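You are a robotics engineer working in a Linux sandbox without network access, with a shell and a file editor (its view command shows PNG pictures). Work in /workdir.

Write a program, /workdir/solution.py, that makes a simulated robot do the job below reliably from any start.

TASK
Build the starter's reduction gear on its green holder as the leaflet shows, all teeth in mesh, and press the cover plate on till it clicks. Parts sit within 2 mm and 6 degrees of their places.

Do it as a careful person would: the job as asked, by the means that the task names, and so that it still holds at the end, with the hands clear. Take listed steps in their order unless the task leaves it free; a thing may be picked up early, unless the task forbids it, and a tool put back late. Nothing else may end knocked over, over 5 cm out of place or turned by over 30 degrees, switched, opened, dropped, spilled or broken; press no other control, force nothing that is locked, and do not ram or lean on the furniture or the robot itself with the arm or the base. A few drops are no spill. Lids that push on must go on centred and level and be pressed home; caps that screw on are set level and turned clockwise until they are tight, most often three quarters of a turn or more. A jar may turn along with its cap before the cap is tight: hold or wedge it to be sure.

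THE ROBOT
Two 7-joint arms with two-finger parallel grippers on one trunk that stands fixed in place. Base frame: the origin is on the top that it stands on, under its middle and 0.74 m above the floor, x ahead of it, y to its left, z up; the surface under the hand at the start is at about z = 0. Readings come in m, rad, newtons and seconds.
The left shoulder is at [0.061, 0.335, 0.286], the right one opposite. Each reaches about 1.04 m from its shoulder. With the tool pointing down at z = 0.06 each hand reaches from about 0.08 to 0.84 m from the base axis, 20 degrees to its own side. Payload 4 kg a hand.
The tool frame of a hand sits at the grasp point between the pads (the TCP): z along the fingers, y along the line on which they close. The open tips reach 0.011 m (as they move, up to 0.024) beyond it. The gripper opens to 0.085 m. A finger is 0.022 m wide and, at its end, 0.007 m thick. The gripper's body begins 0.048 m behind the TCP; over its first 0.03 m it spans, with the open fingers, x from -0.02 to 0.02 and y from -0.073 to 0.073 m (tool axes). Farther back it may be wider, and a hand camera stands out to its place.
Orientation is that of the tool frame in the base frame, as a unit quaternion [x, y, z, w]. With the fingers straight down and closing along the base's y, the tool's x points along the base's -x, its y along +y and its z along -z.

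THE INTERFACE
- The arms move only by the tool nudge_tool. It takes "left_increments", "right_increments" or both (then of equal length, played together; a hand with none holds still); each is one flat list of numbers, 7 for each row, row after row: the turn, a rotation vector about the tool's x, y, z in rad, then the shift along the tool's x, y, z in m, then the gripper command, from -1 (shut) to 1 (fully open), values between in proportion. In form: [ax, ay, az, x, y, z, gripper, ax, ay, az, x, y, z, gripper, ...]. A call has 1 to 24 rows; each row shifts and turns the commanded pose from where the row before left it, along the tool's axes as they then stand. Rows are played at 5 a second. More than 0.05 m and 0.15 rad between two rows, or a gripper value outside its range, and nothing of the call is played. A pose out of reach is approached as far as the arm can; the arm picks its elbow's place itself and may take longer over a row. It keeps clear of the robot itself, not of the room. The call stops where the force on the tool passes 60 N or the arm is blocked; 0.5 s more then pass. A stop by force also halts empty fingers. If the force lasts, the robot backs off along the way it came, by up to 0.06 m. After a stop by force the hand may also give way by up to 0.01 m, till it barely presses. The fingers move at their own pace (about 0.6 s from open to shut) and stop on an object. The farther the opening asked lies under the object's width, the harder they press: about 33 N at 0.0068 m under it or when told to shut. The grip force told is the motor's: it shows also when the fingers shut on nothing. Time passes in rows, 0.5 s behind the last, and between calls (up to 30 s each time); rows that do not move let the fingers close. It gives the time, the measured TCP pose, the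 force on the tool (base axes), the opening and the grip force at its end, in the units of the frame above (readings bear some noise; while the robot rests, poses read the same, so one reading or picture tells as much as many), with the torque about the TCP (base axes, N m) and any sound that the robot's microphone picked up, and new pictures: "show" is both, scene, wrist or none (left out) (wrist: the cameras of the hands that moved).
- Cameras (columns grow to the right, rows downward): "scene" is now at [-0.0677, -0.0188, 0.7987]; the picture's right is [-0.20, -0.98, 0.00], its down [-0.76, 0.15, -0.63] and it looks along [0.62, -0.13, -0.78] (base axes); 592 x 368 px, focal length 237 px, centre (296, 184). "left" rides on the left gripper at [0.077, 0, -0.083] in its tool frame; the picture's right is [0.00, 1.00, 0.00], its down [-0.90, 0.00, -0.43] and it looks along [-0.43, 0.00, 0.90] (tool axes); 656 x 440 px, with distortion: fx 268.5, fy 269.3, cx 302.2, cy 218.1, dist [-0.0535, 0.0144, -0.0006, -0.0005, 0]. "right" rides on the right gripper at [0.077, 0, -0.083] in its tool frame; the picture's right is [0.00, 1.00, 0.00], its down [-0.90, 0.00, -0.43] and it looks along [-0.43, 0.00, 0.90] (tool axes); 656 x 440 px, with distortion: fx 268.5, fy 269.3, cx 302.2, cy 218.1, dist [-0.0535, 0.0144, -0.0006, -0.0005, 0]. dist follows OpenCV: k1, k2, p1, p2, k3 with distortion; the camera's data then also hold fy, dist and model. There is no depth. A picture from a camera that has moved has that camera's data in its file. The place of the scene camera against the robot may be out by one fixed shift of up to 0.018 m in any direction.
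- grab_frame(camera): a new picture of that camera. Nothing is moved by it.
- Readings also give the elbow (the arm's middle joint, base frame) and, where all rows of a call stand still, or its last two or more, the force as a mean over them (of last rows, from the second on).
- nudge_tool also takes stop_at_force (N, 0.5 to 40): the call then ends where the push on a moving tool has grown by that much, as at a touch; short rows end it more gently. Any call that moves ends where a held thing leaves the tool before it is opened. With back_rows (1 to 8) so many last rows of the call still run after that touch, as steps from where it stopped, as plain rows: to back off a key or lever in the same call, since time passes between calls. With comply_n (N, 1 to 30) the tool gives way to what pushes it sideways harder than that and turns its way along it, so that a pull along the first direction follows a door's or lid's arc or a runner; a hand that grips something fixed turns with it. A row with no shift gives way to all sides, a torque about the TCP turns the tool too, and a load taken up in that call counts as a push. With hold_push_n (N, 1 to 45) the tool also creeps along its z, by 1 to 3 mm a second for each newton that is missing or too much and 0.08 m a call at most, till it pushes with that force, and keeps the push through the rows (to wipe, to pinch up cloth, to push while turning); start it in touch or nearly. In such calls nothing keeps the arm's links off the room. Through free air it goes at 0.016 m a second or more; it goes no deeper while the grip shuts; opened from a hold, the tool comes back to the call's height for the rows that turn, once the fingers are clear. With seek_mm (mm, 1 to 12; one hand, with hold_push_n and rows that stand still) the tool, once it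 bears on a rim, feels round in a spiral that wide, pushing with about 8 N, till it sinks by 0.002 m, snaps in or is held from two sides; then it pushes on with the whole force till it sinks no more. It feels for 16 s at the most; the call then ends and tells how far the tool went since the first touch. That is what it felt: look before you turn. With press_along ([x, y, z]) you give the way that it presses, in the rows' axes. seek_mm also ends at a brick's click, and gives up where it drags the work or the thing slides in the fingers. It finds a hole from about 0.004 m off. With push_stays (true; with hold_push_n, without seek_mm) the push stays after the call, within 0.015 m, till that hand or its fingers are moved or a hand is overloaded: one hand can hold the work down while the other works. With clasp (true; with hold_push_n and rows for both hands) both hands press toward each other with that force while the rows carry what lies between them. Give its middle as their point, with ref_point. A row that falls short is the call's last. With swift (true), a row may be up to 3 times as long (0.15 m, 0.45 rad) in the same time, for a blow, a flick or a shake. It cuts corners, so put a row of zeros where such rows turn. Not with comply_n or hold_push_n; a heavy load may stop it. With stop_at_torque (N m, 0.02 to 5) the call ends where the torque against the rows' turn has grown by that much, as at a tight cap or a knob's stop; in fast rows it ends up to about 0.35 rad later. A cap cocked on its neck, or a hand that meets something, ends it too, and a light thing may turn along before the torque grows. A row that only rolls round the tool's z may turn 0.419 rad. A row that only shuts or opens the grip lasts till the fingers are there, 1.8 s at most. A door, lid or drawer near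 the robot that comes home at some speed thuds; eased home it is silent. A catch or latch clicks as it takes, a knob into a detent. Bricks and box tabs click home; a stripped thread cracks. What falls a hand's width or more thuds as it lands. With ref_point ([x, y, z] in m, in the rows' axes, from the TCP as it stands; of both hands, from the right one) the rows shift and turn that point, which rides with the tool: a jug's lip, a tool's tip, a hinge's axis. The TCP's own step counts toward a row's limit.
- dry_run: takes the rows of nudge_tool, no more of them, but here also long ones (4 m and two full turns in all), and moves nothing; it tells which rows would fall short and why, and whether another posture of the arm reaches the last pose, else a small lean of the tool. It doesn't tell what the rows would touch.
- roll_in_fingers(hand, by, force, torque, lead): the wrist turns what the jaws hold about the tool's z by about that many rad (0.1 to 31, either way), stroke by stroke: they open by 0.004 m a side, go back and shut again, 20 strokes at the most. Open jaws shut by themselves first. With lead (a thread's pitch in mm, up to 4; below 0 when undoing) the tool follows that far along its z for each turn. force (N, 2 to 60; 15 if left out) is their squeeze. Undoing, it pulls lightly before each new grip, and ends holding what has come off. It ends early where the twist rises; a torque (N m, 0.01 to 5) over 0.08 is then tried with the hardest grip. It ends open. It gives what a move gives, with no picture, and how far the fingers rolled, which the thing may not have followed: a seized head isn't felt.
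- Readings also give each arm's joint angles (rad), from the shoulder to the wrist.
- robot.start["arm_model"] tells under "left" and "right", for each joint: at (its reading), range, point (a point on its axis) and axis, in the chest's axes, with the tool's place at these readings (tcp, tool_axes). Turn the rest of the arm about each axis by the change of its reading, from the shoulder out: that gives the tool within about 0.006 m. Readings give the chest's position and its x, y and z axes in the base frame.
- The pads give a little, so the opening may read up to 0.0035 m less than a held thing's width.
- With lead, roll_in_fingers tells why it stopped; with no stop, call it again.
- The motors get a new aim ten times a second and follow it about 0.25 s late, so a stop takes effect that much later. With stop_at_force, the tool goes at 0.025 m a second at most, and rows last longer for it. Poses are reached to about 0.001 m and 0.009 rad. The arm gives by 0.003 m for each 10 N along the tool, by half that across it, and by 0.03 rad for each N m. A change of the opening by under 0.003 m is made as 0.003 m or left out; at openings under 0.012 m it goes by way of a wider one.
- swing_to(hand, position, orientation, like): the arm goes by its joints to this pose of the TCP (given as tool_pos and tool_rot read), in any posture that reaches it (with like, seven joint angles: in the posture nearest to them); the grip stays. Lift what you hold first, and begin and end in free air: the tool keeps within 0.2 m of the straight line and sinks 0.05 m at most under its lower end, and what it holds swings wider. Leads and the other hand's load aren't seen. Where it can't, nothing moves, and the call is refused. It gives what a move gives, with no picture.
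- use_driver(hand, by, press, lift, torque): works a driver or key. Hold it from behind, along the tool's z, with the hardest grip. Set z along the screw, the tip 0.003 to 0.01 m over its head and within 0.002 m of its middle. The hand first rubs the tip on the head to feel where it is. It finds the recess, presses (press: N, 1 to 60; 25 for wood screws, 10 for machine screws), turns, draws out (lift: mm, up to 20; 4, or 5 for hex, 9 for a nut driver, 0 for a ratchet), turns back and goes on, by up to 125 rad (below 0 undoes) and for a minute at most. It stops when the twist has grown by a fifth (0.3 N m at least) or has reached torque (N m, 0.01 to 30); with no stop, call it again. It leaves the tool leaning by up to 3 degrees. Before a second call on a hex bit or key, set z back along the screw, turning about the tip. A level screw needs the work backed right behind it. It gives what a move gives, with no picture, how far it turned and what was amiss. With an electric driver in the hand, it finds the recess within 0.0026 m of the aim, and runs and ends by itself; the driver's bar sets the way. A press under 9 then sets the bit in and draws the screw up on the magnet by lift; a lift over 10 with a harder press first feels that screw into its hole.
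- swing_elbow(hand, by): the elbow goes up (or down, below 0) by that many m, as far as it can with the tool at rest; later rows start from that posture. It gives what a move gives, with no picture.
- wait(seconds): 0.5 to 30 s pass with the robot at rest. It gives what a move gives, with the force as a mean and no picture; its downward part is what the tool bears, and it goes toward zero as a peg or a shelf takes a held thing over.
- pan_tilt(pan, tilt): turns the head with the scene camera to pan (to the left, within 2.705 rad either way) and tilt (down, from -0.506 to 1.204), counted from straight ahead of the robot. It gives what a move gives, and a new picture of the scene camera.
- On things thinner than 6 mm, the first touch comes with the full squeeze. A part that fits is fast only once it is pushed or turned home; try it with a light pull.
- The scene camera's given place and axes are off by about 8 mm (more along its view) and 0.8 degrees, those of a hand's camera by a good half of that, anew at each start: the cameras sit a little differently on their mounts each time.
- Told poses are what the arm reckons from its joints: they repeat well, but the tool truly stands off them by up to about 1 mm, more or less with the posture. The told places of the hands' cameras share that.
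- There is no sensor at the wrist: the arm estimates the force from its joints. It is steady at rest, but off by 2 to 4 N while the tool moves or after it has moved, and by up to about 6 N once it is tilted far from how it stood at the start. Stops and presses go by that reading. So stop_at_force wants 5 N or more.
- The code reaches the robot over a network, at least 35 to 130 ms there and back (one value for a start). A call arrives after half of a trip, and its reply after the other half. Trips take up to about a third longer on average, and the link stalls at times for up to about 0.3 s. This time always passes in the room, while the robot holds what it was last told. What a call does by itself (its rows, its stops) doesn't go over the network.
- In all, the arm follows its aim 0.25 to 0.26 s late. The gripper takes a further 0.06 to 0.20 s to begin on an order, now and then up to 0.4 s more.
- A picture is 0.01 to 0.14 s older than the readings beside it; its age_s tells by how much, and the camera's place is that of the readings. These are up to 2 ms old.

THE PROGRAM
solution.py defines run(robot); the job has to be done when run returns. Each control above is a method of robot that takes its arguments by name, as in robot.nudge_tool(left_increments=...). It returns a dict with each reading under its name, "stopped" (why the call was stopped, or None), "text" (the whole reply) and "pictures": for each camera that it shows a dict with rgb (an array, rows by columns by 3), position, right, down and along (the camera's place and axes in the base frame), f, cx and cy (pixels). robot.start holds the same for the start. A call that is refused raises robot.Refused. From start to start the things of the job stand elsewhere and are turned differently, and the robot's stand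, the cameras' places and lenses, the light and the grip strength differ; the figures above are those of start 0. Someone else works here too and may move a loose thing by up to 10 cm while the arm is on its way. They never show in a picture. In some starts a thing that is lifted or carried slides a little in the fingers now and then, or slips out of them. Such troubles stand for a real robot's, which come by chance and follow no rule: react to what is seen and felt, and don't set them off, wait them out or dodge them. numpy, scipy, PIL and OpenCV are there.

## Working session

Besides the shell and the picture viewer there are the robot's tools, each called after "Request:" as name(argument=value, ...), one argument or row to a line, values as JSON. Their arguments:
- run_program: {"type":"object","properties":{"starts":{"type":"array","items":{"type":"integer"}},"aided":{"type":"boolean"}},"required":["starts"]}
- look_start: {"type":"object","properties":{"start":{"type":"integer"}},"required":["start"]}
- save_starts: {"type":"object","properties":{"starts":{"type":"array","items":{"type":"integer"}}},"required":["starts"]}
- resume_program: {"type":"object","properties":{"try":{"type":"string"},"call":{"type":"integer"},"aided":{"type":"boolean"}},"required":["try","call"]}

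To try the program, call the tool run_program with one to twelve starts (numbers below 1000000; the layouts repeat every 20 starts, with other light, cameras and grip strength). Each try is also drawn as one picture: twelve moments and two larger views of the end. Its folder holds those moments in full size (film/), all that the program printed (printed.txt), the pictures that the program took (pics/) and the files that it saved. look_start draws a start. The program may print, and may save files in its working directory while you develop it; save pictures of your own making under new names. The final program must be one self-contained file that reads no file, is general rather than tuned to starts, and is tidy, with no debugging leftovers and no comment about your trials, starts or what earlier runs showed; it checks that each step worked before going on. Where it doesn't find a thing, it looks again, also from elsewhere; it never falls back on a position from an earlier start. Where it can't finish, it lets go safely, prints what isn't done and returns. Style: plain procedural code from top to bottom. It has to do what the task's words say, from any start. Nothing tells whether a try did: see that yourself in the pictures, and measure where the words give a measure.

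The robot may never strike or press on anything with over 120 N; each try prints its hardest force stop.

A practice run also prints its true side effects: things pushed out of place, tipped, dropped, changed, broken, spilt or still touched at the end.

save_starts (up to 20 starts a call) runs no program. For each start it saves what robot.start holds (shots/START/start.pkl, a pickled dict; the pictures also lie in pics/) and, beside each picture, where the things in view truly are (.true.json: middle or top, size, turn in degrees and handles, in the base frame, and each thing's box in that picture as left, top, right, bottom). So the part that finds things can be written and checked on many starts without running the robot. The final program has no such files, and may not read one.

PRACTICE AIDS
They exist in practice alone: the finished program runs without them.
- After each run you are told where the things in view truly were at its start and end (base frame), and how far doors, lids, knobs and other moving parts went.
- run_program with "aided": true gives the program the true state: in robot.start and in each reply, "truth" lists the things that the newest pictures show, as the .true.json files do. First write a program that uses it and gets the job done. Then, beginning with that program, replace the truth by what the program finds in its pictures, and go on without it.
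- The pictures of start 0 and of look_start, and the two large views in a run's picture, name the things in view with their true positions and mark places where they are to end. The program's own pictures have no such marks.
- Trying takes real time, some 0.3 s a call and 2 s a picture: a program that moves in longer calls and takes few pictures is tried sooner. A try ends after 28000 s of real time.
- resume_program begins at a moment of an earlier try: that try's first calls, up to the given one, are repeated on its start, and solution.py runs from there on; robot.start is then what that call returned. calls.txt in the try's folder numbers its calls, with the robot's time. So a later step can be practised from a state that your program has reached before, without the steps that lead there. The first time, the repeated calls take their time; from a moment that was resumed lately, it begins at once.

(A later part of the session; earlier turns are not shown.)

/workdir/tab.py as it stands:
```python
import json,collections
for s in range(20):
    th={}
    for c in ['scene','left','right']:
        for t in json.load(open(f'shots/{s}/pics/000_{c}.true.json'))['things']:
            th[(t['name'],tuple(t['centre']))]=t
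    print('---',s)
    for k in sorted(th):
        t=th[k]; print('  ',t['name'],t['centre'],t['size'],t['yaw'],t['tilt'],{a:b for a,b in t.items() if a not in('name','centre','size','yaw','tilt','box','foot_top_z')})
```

View /workdir/pics/scenes0.png

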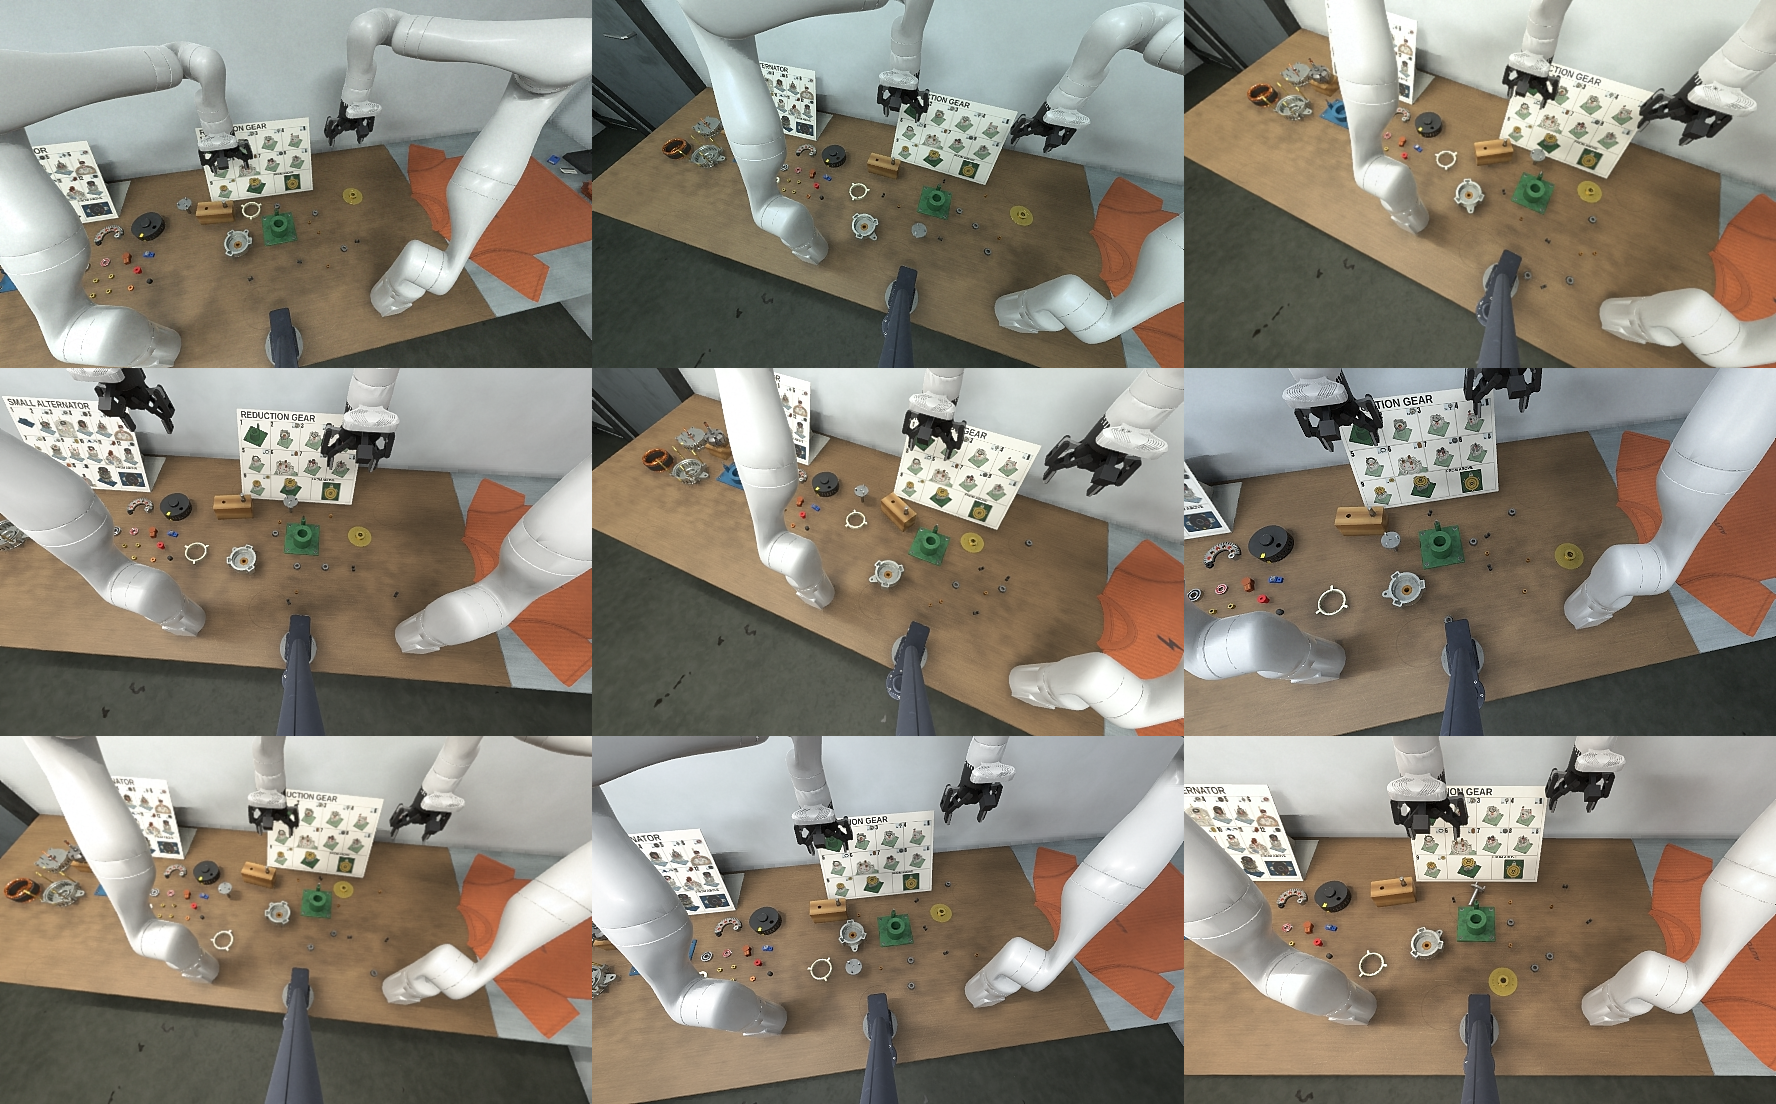

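```bash
cd /workdir; python3 tab.py | tail -n +148 | grep -v -e 'end cover' -e regulator | sed -E 's/\[0\.[0-9]+, 0\.[0-9]+, 0\.[0-9]+\] (-?[0-9.]+ [0-9]+) \{\}/\1/'
```

```text
--- 9
   cover plate [0.401, -0.218, 0.007] 21.0 0
   gear case [0.135, 0.025, 0.022] 172.0 0
   gear damper [0.372, 0.063, 0.007] 9.0 0
   gear damper [0.471, 0.12, 0.007] 107.0 0
   gear damper [0.492, 0.067, 0.007] -41.0 0
   gear leaflet [0.626, -0.036, 0.133] -89.0 0
   planet bush [0.162, -0.339, 0.006] 131.0 0
   planet bush [0.261, -0.158, 0.006] -29.0 0
   planet bush [0.422, 0.125, 0.006] -70.0 0
   planet carrier [0.368, 0.278, 0.043] -132.0 2
   planet gear [0.228, -0.254, 0.006] -142.0 0
   planet gear [0.264, -0.202, 0.006] 70.0 0
   planet gear [0.414, 0.083, 0.006] 58.0 0
   ring gear [0.172, 0.255, 0.007] -99.0 0
   sun gear [0.337, 0.169, 0.08] -97.0 0
   wooden shaft block [0.341, 0.209, 0.032] -97.0 0
--- 10
   cover plate [0.374, -0.29, 0.007] -72.0 0
   gear case [0.254, 0.086, 0.022] 68.0 0
   gear damper [0.339, -0.134, 0.007] 84.0 0
   gear damper [0.366, -0.192, 0.007] -175.0 0
   gear damper [0.412, 0.082, 0.007] -131.0 0
   gear leaflet [0.631, -0.04, 0.133] -90.0 0
   planet bush [0.188, -0.112, 0.006] -12.0 0
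   planet bush [0.247, -0.131, 0.006] -76.0 0
   planet bush [0.277, -0.343, 0.006] 114.0 0
   planet carrier [0.101, 0.14, 0.04] -164.0 0
   planet gear [0.209, -0.391, 0.006] 49.0 0
   planet gear [0.248, -0.243, 0.006] 172.0 0
   planet gear [0.359, 0.066, 0.006] -28.0 0
   ring gear [0.228, 0.221, 0.007] -164.0 0
   sun gear [0.483, 0.155, 0.08] -90.0 0
   wooden shaft block [0.483, 0.195, 0.032] -90.0 0
--- 11
   cover plate [0.28, -0.323, 0.007] -156.0 0
   gear case [0.087, 0.167, 0.022] 118.0 0
   gear damper [0.262, -0.111, 0.007] -55.0 0
   gear damper [0.35, -0.087, 0.007] -86.0 0
   gear leaflet [0.581, 0.01, 0.133] -90.0 0
   planet bush [0.271, -0.19, 0.006] 3.0 0
   planet bush [0.389, -0.247, 0.006] 118.0 0
   planet bush [0.399, -0.126, 0.006] 123.0 0
   planet carrier [0.335, 0.354, 0.04] 108.0 0
   planet gear [0.407, 0.105, 0.006] 127.0 0
   planet gear [0.434, -0.257, 0.006] 29.0 0
   planet gear [0.439, 0.172, 0.006] 41.0 0
   ring gear [0.169, 0.029, 0.007] -178.0 0
   sun gear [0.302, 0.127, 0.08] -90.0 0
   wooden shaft block [0.302, 0.167, 0.032] -90.0 0
--- 12
   cover plate [0.309, -0.187, 0.007] -53.0 0
   gear case [0.11, -0.013, 0.022] -178.0 0
   gear damper [0.231, -0.283, 0.007] 48.0 0
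   gear damper [0.33, -0.287, 0.007] 136.0 0
   gear leaflet [0.531, 0.029, 0.133] -89.0 0
   planet bush [0.161, -0.141, 0.006] -15.0 0
   planet bush [0.292, -0.341, 0.006] 128.0 0
   planet bush [0.378, -0.046, 0.006] -119.0 0
   planet carrier [0.058, 0.128, 0.04] 115.0 0
   planet gear [0.161, -0.213, 0.006] 0.0 0
   planet gear [0.17, -0.347, 0.006] 44.0 0
   planet gear [0.33, 0.07, 0.006] -26.0 0
   ring gear [0.215, 0.251, 0.007] -40.0 0
   sun gear [0.383, 0.193, 0.08] -91.0 0
   wooden shaft block [0.384, 0.232, 0.032] -91.0 0
--- 13
   cover plate [0.248, -0.273, 0.007] 84.0 0
   gear case [0.267, 0.235, 0.022] 81.0 0
   gear damper [0.37, -0.291, 0.007] 64.0 0
   gear damper [0.42, -0.025, 0.007] -1.0 0
   gear leaflet [0.631, 0.06, 0.133] -90.0 0
   planet bush [0.192, -0.097, 0.006] 125.0 0
   planet bush [0.326, -0.064, 0.006] 85.0 0
   planet bush [0.468, 0.067, 0.006] -153.0 0
   planet carrier [0.454, 0.155, 0.04] 43.0 0
   planet gear [0.2, 0.075, 0.006] -14.0 0
   planet gear [0.388, -0.074, 0.006] -111.0 0
   planet gear [0.444, -0.134, 0.006] 81.0 0
   ring gear [0.325, 0.406, 0.007] 162.0 0
   sun gear [0.455, 0.251, 0.08] -85.0 0
   wooden shaft block [0.45, 0.29, 0.032] -85.0 0
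--- 14
   cover plate [0.436, -0.285, 0.007] 163.0 0
   gear case [0.365, 0.177, 0.022] -81.0 0
   gear damper [0.239, -0.011, 0.007] -112.0 0
   gear damper [0.265, -0.162, 0.007] 173.0 0
   gear damper [0.498, -0.069, 0.007] 88.0 0
   gear leaflet [0.631, 0.01, 0.133] -90.0 0
   planet bush [0.241, -0.299, 0.006] -120.0 0
   planet carrier [0.299, 0.065, 0.04] -138.0 0
   planet gear [0.226, -0.187, 0.006] -144.0 0
   planet gear [0.226, -0.048, 0.006] 102.0 0
   planet gear [0.447, -0.18, 0.006] 138.0 0
   ring gear [0.387, 0.34, 0.007] -145.0 0
   sun gear [0.486, 0.157, 0.08] -87.0 0
   wooden shaft block [0.483, 0.196, 0.032] -87.0 0
--- 15
   cover plate [0.418, -0.194, 0.007] -98.0 0
   gear case [0.22, 0.168, 0.022] 146.0 0
   gear damper [0.317, -0.145, 0.007] 17.0 0
   gear damper [0.356, 0.177, 0.007] -133.0 0
   gear damper [0.401, -0.056, 0.007] -163.0 0
   gear leaflet [0.622, 0.076, 0.133] -90.0 0
   planet bush [0.421, -0.115, 0.006] 102.0 0
   planet bush [0.462, 0.044, 0.006] -117.0 0
   planet carrier [0.457, 0.267, 0.041] -132.0 9
   planet gear [0.218, -0.152, 0.006] -10.0 0
   planet gear [0.335, -0.21, 0.006] 113.0 0
   planet gear [0.52, -0.234, 0.006] 109.0 0
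   ring gear [0.284, 0.354, 0.007] -15.0 0
   sun gear [0.416, 0.2, 0.08] -91.0 0
   wooden shaft block [0.416, 0.239, 0.032] -91.0 0
--- 16
   cover plate [0.394, -0.166, 0.007] -90.0 0
   gear case [0.216, 0.182, 0.022] -152.0 0
   gear damper [0.282, -0.114, 0.007] 127.0 0
   gear damper [0.316, -0.317, 0.007] 83.0 0
   gear damper [0.499, -0.025, 0.007] -72.0 0
   planet bush [0.181, -0.095, 0.006] -105.0 0
   planet bush [0.26, -0.15, 0.006] -98.0 0
   planet bush [0.476, -0.371, 0.006] -18.0 0
   planet carrier [0.448, 0.259, 0.04] -76.0 0
   planet gear [0.22, -0.158, 0.006] 155.0 0
   planet gear [0.459, 0.104, 0.006] -94.0 0
   planet gear [0.503, 0.049, 0.006] 39.0 0
   ring gear [0.224, 0.016, 0.007] 167.0 0
   sun gear [0.353, 0.154, 0.08] -88.0 0
   wooden shaft block [0.351, 0.193, 0.032] -88.0 0
--- 17
   cover plate [0.155, -0.195, 0.007] -20.0 0
   gear case [0.296, 0.196, 0.022] -54.0 0
   gear damper [0.296, -0.165, 0.007] -137.0 0
   gear damper [0.426, -0.234, 0.007] 41.0 0
   gear leaflet [0.631, 0.01, 0.133] -90.0 0
   planet bush [0.249, -0.069, 0.006] -19.0 0
   planet bush [0.301, -0.337, 0.006] -143.0 0
   planet bush [0.348, -0.097, 0.006] 18.0 0
   planet carrier [0.292, 0.113, 0.018] -122.0 72
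   planet gear [0.216, -0.282, 0.006] 75.0 0
   planet gear [0.356, -0.162, 0.006] -149.0 0
   planet gear [0.445, -0.184, 0.006] 22.0 0
   ring gear [0.191, 0.044, 0.007] -8.0 0
   sun gear [0.425, 0.262, 0.08] -100.0 0
   wooden shaft block [0.432, 0.301, 0.032] -100.0 0
--- 18
   cover plate [-0.025, 0.182, 0.007] -122.0 0
   gear case [0.404, 0.206, 0.022] 167.0 0
   gear damper [0.215, 0.151, 0.007] -74.0 0
   gear damper [0.248, 0.208, 0.007] -83.0 0
   gear leaflet [0.487, -0.119, 0.133] -134.0 0
   planet carrier [0.339, 0.434, 0.04] 177.0 0
   planet gear [0.227, -0.104, 0.006] 180.0 0
   planet gear [0.292, -0.078, 0.006] -142.0 0
   planet gear [0.406, -0.003, 0.006] -55.0 0
   ring gear [0.613, 0.242, 0.007] 40.0 0
   sun gear [0.498, 0.1, 0.08] -127.0 0
   terminal bush [0.592, 0.455, 0.012] -135.0 0
   terminal cap [0.535, 0.455, 0.008] -135.0 0
   wooden shaft block [0.522, 0.132, 0.032] -127.0 0
--- 19
   cover plate [0.43, -0.128, 0.007] 146.0 0
   gear case [0.242, 0.164, 0.022] -30.0 0
   gear damper [0.316, -0.104, 0.007] -140.0 0
   gear damper [0.386, 0.12, 0.007] 160.0 0
   gear damper [0.395, -0.217, 0.007] 127.0 0
   planet bush [0.308, -0.152, 0.006] -74.0 0
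   planet bush [0.382, -0.319, 0.006] 104.0 0
   planet bush [0.474, -0.042, 0.006] -114.0 0
   planet carrier [0.467, 0.132, 0.04] 39.0 0
   planet gear [0.108, -0.034, 0.006] -121.0 0
   planet gear [0.215, -0.021, 0.006] 68.0 0
   planet gear [0.267, -0.081, 0.006] 101.0 0
   ring gear [0.265, 0.312, 0.007] 15.0 0
   sun gear [0.444, 0.221, 0.08] -84.0 0
   wooden shaft block [0.439, 0.26, 0.032] -84.0 0
```

```bash
cd /workdir; cat > base0.py <<'E'
import numpy as np, cv2, math, pickle
from scipy.spatial.transform import Rotation as Rot
S = {}
def note(r):
    S['r'] = r
    return r
def pose(h):
    r = S['r']
    return np.array(r[h+'_tool_pos']), Rot.from_quat(r[h+'_tool_rot']).as_matrix()
def down(yaw=0.0, pitch=0.0):
    return (Rot.from_euler('z', yaw) * Rot.from_euler('y', pitch) * Rot.from_quat([0,1,0,0])).as_matrix()
def rows_to(p0, R0, p1, R1, g, step=0.045, turn=0.14):
    rv = Rot.from_matrix(R0.T @ R1).as_rotvec()
    n = max(1, int(math.ceil(max(np.linalg.norm(p1-p0)/step, np.linalg.norm(rv)/turn))))
    rows = []; R = R0
    for i in range(n):
        rows.append(list(rv/n) + list(R.T @ (p1-p0)/n) + [g])
        R = R @ Rot.from_rotvec(rv/n).as_matrix()
    return rows
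def play(robot, h, rows, **kw):
    for i in range(0, len(rows), 24):
        k = dict(kw)
        if i+24 < len(rows): k.pop('show', None)
        r = note(robot.nudge_tool(**{h+'_increments': [float(x) for row in rows[i:i+24] for x in row]}, **k))
        if r['stopped']: break
    return r
def move(robot, h, p, R, g=1.0, **kw):
    p0, R0 = pose(h)
    r = play(robot, h, rows_to(p0, R0, np.array(p, float), R, g), **kw)
    p1, R1 = pose(h)
    print('move', h, np.round(p,4), 'err', np.round((p1-p)*1000,1), np.round(Rot.from_matrix(R.T@R1).as_rotvec(),3), r['stopped'], r['time'])
    return r
E
cat base0.py > solution.py; cat >> solution.py <<'E'
def run(robot):
    note(robot.start)
    move(robot,'left',[0.35,0.35,0.35],down())
    # leaflet from the front: the camera looks along tool (-0.43,0,0.9)
    for pit,xs in [(-0.55,0)]:
        R=down(0,pit)
        along=R@np.array([-0.43,0,0.9]); print(along)
        cam=R@np.array([0.077,0,-0.083])
        for tgt,d in [([0.60,-0.002,0.135],0.30)]+[([0.60+(z-0.135)*0.45,y,z],0.19) for z in (0.20,0.13,0.07) for y in (0.12,0,-0.12)]:
            c=np.array(tgt)-along*d
            r=move(robot,'right',c-cam,R,show='wrist')
    print(r['text'])
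E
```

```text
(no output)
```

Request:
run_program(
  starts=[0],
  aided=true,
)

```text
start 0: the program ran to its end; ended at 19 s after 11 calls; force stops 0; side effects: none; picture: runs/003_start0/film.png
truly, at the start (base frame, m): gear case middle [0.328, 0.108, 0.022], turned -125.0 degrees; planet carrier middle [0.504, 0.296, 0.04], turned 7.0 degrees; ring gear middle [0.463, 0.056, 0.007], turned -96.0 degrees; sun gear middle [0.463, 0.144, 0.08], turned -95.0 degrees; planet bush middle [0.37, -0.158, 0.006], turned -1.0 degrees; planet gear middle [0.467, -0.048, 0.006], turned 75.0 degrees; planet bush middle [0.322, -0.183, 0.006], turned -165.0 degrees; planet gear middle [0.243, -0.255, 0.006], turned -161.0 degrees; gear damper middle [0.26, -0.311, 0.007], turned 170.0 degrees; planet gear middle [0.406, -0.19, 0.006], turned 170.0 degrees; cover plate middle [0.462, -0.367, 0.007], turned -30.0 degrees; wooden shaft block middle [0.466, 0.184, 0.032], turned -95.0 degrees; gear leaflet middle [0.625, -0.002, 0.133], turned -91.0 degrees; end cover middle [0.462, 0.435, 0.024], turned -100.0 degrees; blue regulator middle [0.352, 0.421, 0.01], turned -102.0 degrees
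truly, at the end (base frame, m): gear case middle [0.328, 0.108, 0.022], turned -125.0 degrees; planet carrier middle [0.504, 0.296, 0.04], turned 7.0 degrees; ring gear middle [0.463, 0.056, 0.007], turned -96.0 degrees; sun gear middle [0.463, 0.144, 0.08], turned -95.0 degrees; planet bush middle [0.37, -0.158, 0.006], turned -1.0 degrees; planet gear middle [0.467, -0.048, 0.006], turned 75.0 degrees; planet bush middle [0.322, -0.183, 0.006], turned -165.0 degrees; planet gear middle [0.243, -0.255, 0.006], turned -161.0 degrees; planet gear middle [0.406, -0.19, 0.006], turned 170.0 degrees; cover plate middle [0.462, -0.367, 0.007], turned -30.0 degrees; gear leaflet middle [0.625, -0.002, 0.133], turned -91.0 degrees; wooden shaft block middle [0.466, 0.184, 0.032], turned -95.0 degrees; blue regulator middle [0.352, 0.421, 0.01], turned -102.0 degrees; terminal bush middle [0.297, 0.44, 0.012], turned -90.0 degrees; end cover middle [0.462, 0.435, 0.024], turned -100.0 degrees; terminal cap middle [0.257, 0.4, 0.008], turned -90.0 degrees
move left [0.35 0.35 0.35] err [ 0.3 -0.1  0. ] [ 0.004 -0.004  0.   ] None 3.6
[ 0.83700405  0.         -0.54251656]
move right [ 0.4579 -0.002   0.2672] err [-0.  -0.2 -0.5] [0.002 0.001 0.001] None 5.7
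move right [0.5792 0.12   0.2726] err [-0.5  0.1  0. ] [ 0.007  0.001 -0.004] None 7.0
move right [0.5792 0.     0.2726] err [ 0.3 -0.  -0.4] [-0.01  -0.007  0.003] None 8.2
move right [ 0.5792 -0.12    0.2726] err [ 0.1  0.2 -0.1] [-0.003  0.003 -0.003] None 9.3
move right [0.5477 0.12   0.2026] err [ 1.2  0.6 -0.6] [0.004 0.001 0.001] None 11.1
move right [0.5477 0.     0.2026] err [-0.1 -0.7  1. ] [-0.002 -0.001 -0.001] None 12.3
move right [ 0.5477 -0.12    0.2026] err [-0.5 -0.2 -0.5] [-0.001 -0.001 -0.002] None 13.6
move right [0.5207 0.12   0.1426] err [2.4 0.4 0.3] [0.006 0.001 0.007] None 16.1
move right [0.5207 0.     0.1426] err [ 0.2  0.2 -1.8] [-0.001 -0.003  0.002] None 18.0
move right [ 0.5207 -0.12    0.1426] err [-0.7  0.   0.6] [-0.007  0.001 -0.004] None 19.1
time: 19.1
left_tool_pos: [0.3503, 0.3499, 0.3498]
left_tool_rot: [-0.001, 1.0, 0.0, 0.0]
left_ft_force: [2.1, 1.1, 2.3]
left_torque: [-0.23, 0.34, -0.05]
left_width: 0.0851
left_finger_force: 0.0
left_joint angles: [-1.335, 0.524, -1.895, 1.742, 0.492, 1.581, 2.539]
left_elbow: [0.095, 0.5332, 0.653]
right_tool_pos: [0.52, -0.12, 0.1432]
right_tool_rot: [-0.003, 0.962, 0.003, 0.271]
right_ft_force: [0.0, 0.8, 0.9]
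right_torque: [0.09, -0.06, -0.05]
right_width: 0.0851
right_finger_force: 0.0
right_joint angles: [0.03, 0.606, -0.815, 2.059, 1.475, 0.74, 1.272]
right_elbow: [0.296, -0.331, 0.6341]
right joints allow a turn about the tool's z of: [6.283, -1.745]
chest position: [-0.0, -0.0001, 0.2856]
chest axes: [[1.0, 0.0, 0.0], [0.0, 1.0, 0.0], [0.0, 0.0, 1.0]]
head pan, tilt: [-0.201, 0.888]
```

```bash
cd /workdir; ls runs/003_start0 runs/003_start0/pics; cat runs/003_start0/calls.txt
```

```text
runs/003_start0:
calls.txt
film
film.png
pics
printed.txt
solution.py

runs/003_start0/pics:
000_left.json
000_left.png
000_right.json
000_right.png
000_scene.json
000_scene.png
002_right.json
002_right.png
004_right.json
004_right.png
005_right.json
005_right.png
006_right.json
006_right.png
007_right.json
007_right.png
009_right.json
009_right.png
010_right.json
010_right.png
011_right.json
011_right.png
012_right.json
012_right.png
014_right.json
014_right.png
1 3.6 s nudge_tool
2 5.7 s nudge_tool
3 7.0 s nudge_tool
4 8.2 s nudge_tool
5 9.3 s nudge_tool
6 11.1 s nudge_tool
7 12.3 s nudge_tool
8 13.6 s nudge_tool
9 16.1 s nudge_tool
10 18.0 s nudge_tool
11 19.1 s nudge_tool
```

View /workdir/runs/003_start0/film.png

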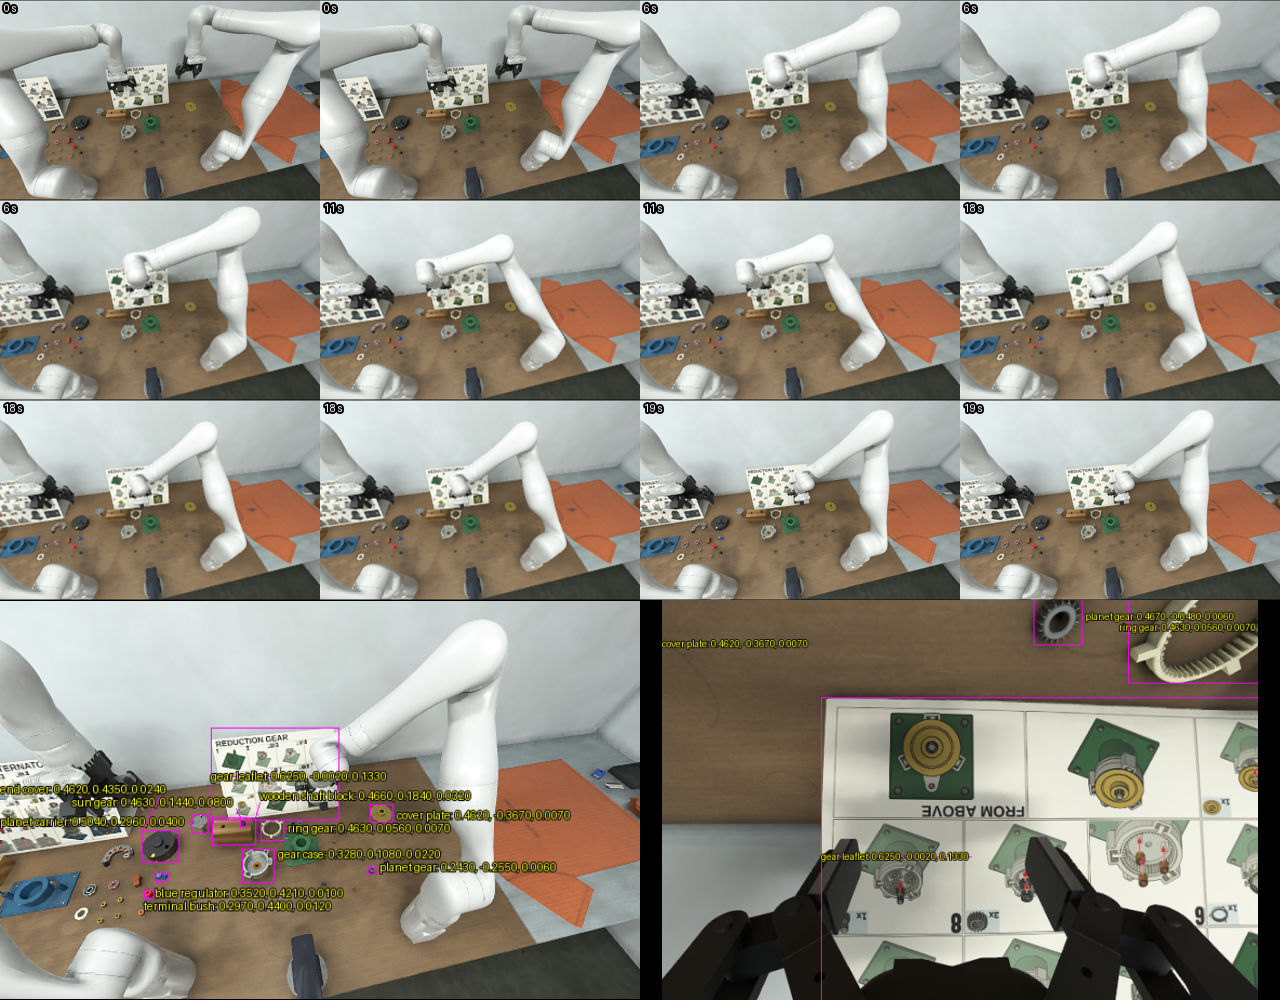

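```bash
cd /workdir; python3 -c "
from PIL import Image
import glob
fs=sorted(glob.glob('runs/003_start0/pics/0*_right.png'))[1:]
Image.open(fs[0]).rotate(180).resize((1640,1100),Image.LANCZOS).save('pics/l0.png')
im=Image.new('RGB',(656*3,440*3))
for i,f in enumerate(fs[1:]):
    im.paste(Image.open(f).rotate(180),((i%3)*656,(i//3)*440))
im.save('pics/l1.png')
"
```

```text
(no output)
```

View /workdir/pics/l0.png

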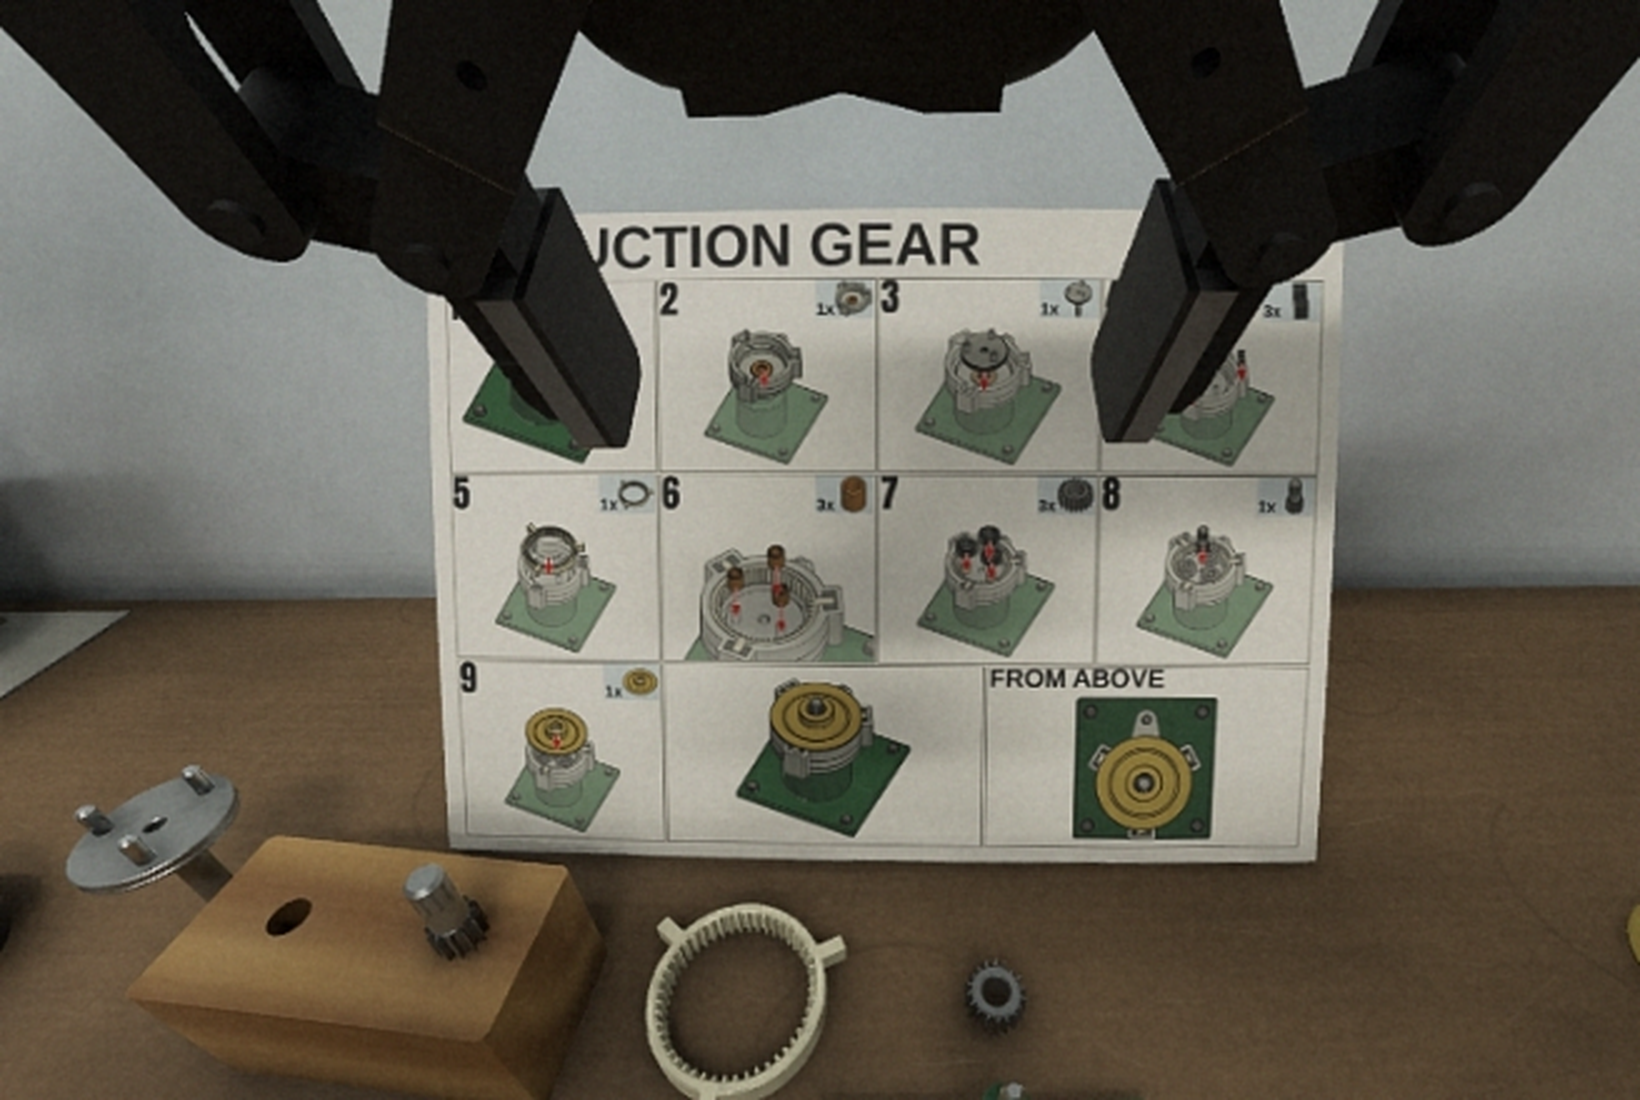

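View /workdir/pics/l1.png

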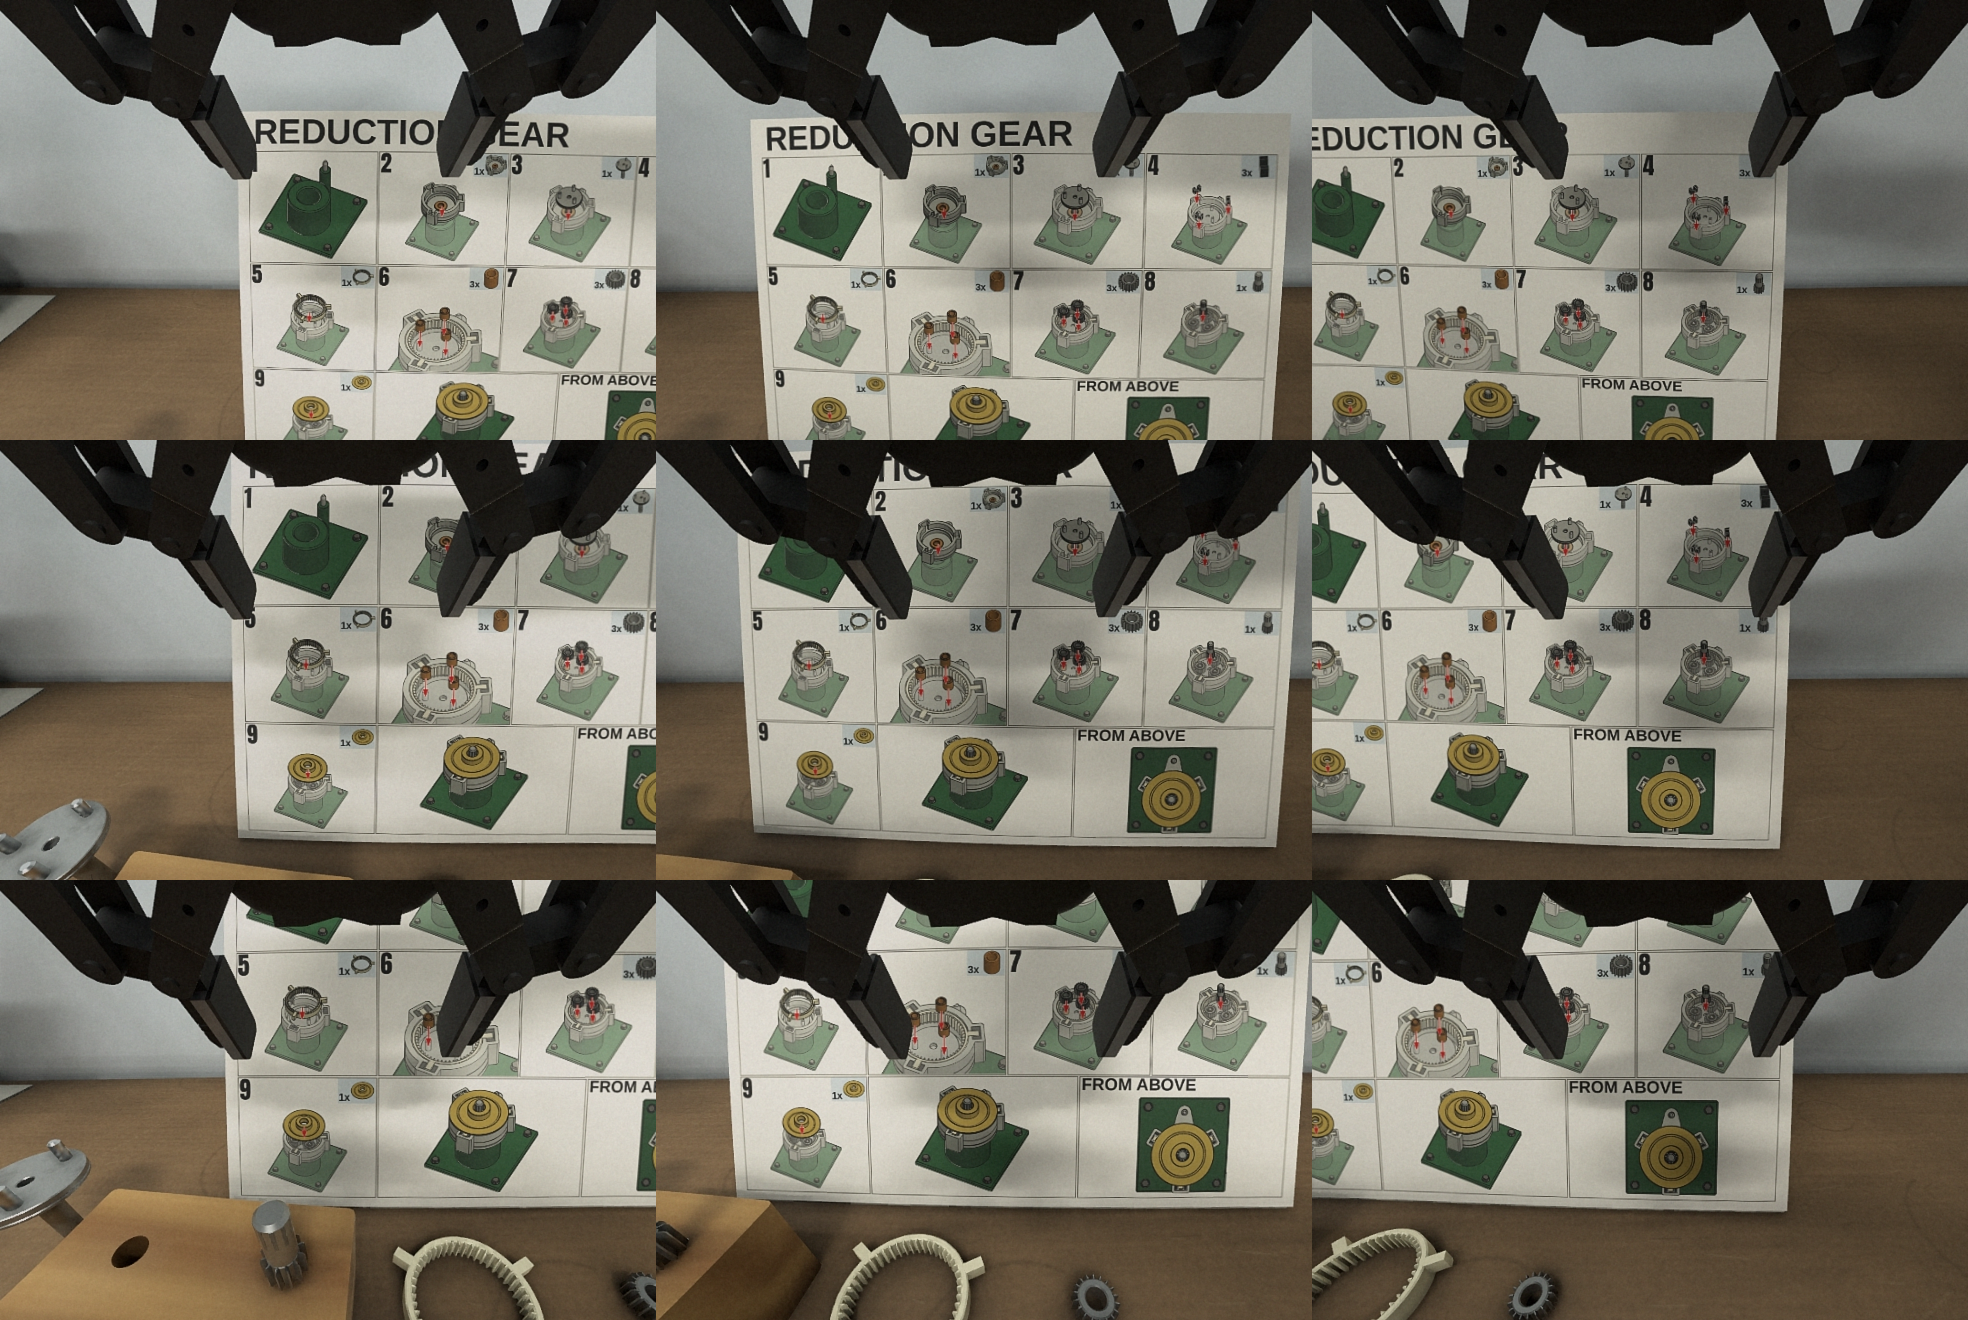

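```bash
cd /workdir; cat base0.py > solution.py; cat >> solution.py <<'E'
CAM=np.array([0.077,0,-0.083])
def run(robot):
    note(robot.start)
    move(robot,'left',[0.35,0.35,0.35],down())
    R=down(0,-0.92)
    n=R[:,2]
    move(robot,'right',[0.5,-0.1,0.3],R)
    for s,y in [(0.70,0.05),(0.70,-0.04),(0.70,-0.15),(0.43,-0.15),(0.43,-0.04),(0.43,0.05),(0.43,0.14),(0.2,-0.03),(0.2,-0.14)]:
        t=np.array([0.535+0.18*s,y,0.265*s])
        c=t-n*0.118
        r=move(robot,'right',c-R@CAM,R,show='wrist')
    move(robot,'right',[0.45,-0.15,0.25],down())
    def look(h,t,d,yaw=0,pitch=0,ang=0.15):
        R=down(yaw,pitch)
        v=R@np.array([-math.sin(ang),0,math.cos(ang)])
        c=np.array(t)-v*d
        p=c-R@CAM
        p0,R0=pose(h)
        move(robot,h,[p0[0],p0[1],max(p0[2],0.13)],R0)
        move(robot,h,[p[0],p[1],max(p[2],0.13)],R)
        r=move(robot,h,p,R,show='wrist')
        print('LOOK',t,yaw,pitch)
    for yaw in (0,1.2):
        look('right',[0.26,-0.311,0],0.112,yaw)
    look('right',[0.26,-0.311,0],0.135,0,0,0.6)
    look('right',[0.26,-0.311,0],0.135,1.5,0,0.6)
    look('right',[0.243,-0.255,0],0.115,0,0,0.0)
    look('right',[0.322,-0.183,0],0.115,0,0,0.0)
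    look('right',[0.462,-0.367,0],0.125,0,0,0.0)
    look('right',[0.462,-0.367,0],0.15,0,0,0.5)
    look('right',[0.37,-0.04,0.06],0.14,0,0,0.0)
    look('right',[0.37,-0.04,0.06],0.15,1.4,0,0.4)
    look('right',[0.328,0.108,0.044],0.135,1.0,0,0.0)
    look('right',[0.328,0.108,0.044],0.15,1.0,0,0.5)
E
```

```text
(no output)
```

Request:
run_program(
  starts=[0],
  aided=true,
)

```text
start 0: the program ran to its end; ended at 79 s after 48 calls; force stops 0; side effects: none; picture: runs/004_start0/film.png
truly, at the start (base frame, m): gear case middle [0.328, 0.108, 0.022], turned -125.0 degrees; planet carrier middle [0.504, 0.296, 0.04], turned 7.0 degrees; ring gear middle [0.463, 0.056, 0.007], turned -96.0 degrees; sun gear middle [0.463, 0.144, 0.08], turned -95.0 degrees; planet bush middle [0.37, -0.158, 0.006], turned -1.0 degrees; planet gear middle [0.467, -0.048, 0.006], turned 75.0 degrees; planet bush middle [0.322, -0.183, 0.006], turned -165.0 degrees; planet gear middle [0.243, -0.255, 0.006], turned -161.0 degrees; gear damper middle [0.26, -0.311, 0.007], turned 170.0 degrees; planet gear middle [0.406, -0.19, 0.006], turned 170.0 degrees; cover plate middle [0.462, -0.367, 0.007], turned -30.0 degrees; wooden shaft block middle [0.466, 0.184, 0.032], turned -95.0 degrees; gear leaflet middle [0.625, -0.002, 0.133], turned -91.0 degrees; end cover middle [0.462, 0.435, 0.024], turned -100.0 degrees; blue regulator middle [0.352, 0.421, 0.01], turned -102.0 degrees
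truly, at the end (base frame, m): gear case middle [0.328, 0.108, 0.022], turned -125.0 degrees; planet carrier middle [0.504, 0.296, 0.04], turned 7.0 degrees; ring gear middle [0.463, 0.056, 0.007], turned -96.0 degrees; sun gear middle [0.463, 0.144, 0.08], turned -95.0 degrees; gear damper middle [0.201, 0.079, 0.007], turned -158.0 degrees; planet bush middle [0.37, -0.158, 0.006], turned -1.0 degrees; planet gear middle [0.467, -0.048, 0.006], turned 75.0 degrees; planet bush middle [0.322, -0.183, 0.006], turned -165.0 degrees; planet gear middle [0.243, -0.255, 0.006], turned -161.0 degrees; planet gear middle [0.406, -0.19, 0.006], turned 170.0 degrees; cover plate middle [0.462, -0.367, 0.007], turned -30.0 degrees; wooden shaft block middle [0.466, 0.184, 0.032], turned -95.0 degrees; terminal cap middle [0.257, 0.4, 0.008], turned -90.0 degrees; blue regulator middle [0.352, 0.421, 0.01], turned -102.0 degrees; gear leaflet middle [0.641, -0.001, 0.133], turned -91.0 degrees; terminal bush middle [0.297, 0.44, 0.012], turned -90.0 degrees
0.  -0.2  0.7] [-0.003 -0.003 -0.003] None 40.4
move right [ 0.2601 -0.3102  0.0284] err [ 0.6  0.2 66.7] [ 0.     0.    -0.003] None 42.0
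LOOK [0.26, -0.311, 0] 1.5 0
move right [ 0.2607 -0.31    0.13  ] err [ 0.3 -0.1 -0.1] [ 0.001 -0.004  0.001] None 42.8
move right [ 0.32  -0.255  0.13 ] err [ 0.2 -0.5 -0.8] [0.008 0.004 0.006] None 45.5
move right [ 0.32  -0.255  0.032] err [-0.5  0.5  0.2] [-0.002  0.008 -0.004] None 46.7
LOOK [0.243, -0.255, 0] 0 0
move right [ 0.3195 -0.2545  0.13  ] err [-1.   0.4  0.6] [-0.004 -0.008 -0.   ] None 47.8
move right [ 0.399 -0.183  0.13 ] err [ 0.4 -0.4 -1.1] [ 0.008  0.006 -0.002] None 49.0
move right [ 0.399 -0.183  0.032] err [1.9 0.2 0.5] [-0.004 -0.004 -0.002] None 50.9
LOOK [0.322, -0.183, 0] 0 0
move right [ 0.4009 -0.1828  0.13  ] err [-1.7  0.1  0.1] [-0.     0.    -0.002] None 52.8
move right [ 0.539 -0.367  0.13 ] err [-1.2  0.4  0.1] [-0.004 -0.002  0.006] None 55.3
move right [ 0.539 -0.367  0.042] err [-0.2 -1.7 -0.6] [0.004 0.002 0.   ] None 57.0
LOOK [0.462, -0.367, 0] 0 0
move right [ 0.5388 -0.3687  0.13  ] err [ 0.1 -0.1  0.3] [0. 0. 0.] None 58.7
move right [ 0.4671 -0.367   0.13  ] err [ 1.4  0.2 -0.6] [-0.004  0.002  0.   ] None 60.4
move right [ 0.4671 -0.367   0.0486] err [-0.5 -0.6  1.2] [-0.002 -0.002  0.   ] None 62.0
LOOK [0.462, -0.367, 0] 0 0
move right [ 0.4666 -0.3676  0.13  ] err [ 0.   0.9 -0.5] [0.    0.002 0.   ] None 63.9
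move right [ 0.447 -0.04   0.13 ] err [-0.6  0.2 -1.5] [ 0.008 -0.004  0.002] None 66.0
move right [ 0.447 -0.04   0.117] err [ 0.5 -0.5 -0.7] [-0.004  0.002  0.002] None 66.8
LOOK [0.37, -0.04, 0.06] 0 0
move right [ 0.4475 -0.0405  0.13  ] err [-0.2 -0.1  0.3] [-0.    -0.002 -0.   ] None 67.5
move right [ 0.3732 -0.0217  0.13  ] err [-0.3  0.2  0. ] [-0.002 -0.004 -0.008] None 70.3
move right [ 0.3732 -0.0217  0.1152] err [-0.4 -0.2  0.8] [-0.001  0.007  0.002] None 71.2
LOOK [0.37, -0.04, 0.06] 1.4 0
move right [ 0.3728 -0.0219  0.13  ] err [-0.1 -0.1  0. ] [-0.002 -0.001 -0.002] None 72.1
move right [0.3696 0.1728 0.13  ] err [0.7 0.3 1.1] [-0.002 -0.005  0.001] None 74.4
move right [0.3696 0.1728 0.096 ] err [-0.2 -0.6  0. ] [0.002 0.001 0.001] None 75.3
LOOK [0.328, 0.108, 0.044] 1.0 0
move right [0.3694 0.1722 0.13  ] err [ 0.2  0.4 -2.1] [0. 0. 0.] None 76.8
move right [0.3307 0.1123 0.13  ] err [0.1 0.3 1.7] [0.002 0.001 0.001] None 78.5
move right [0.3307 0.1123 0.0926] err [-0.  -0.2 -0.7] [0.003 0.004 0.001] None 79.2
LOOK [0.328, 0.108, 0.044] 1.0 0
```

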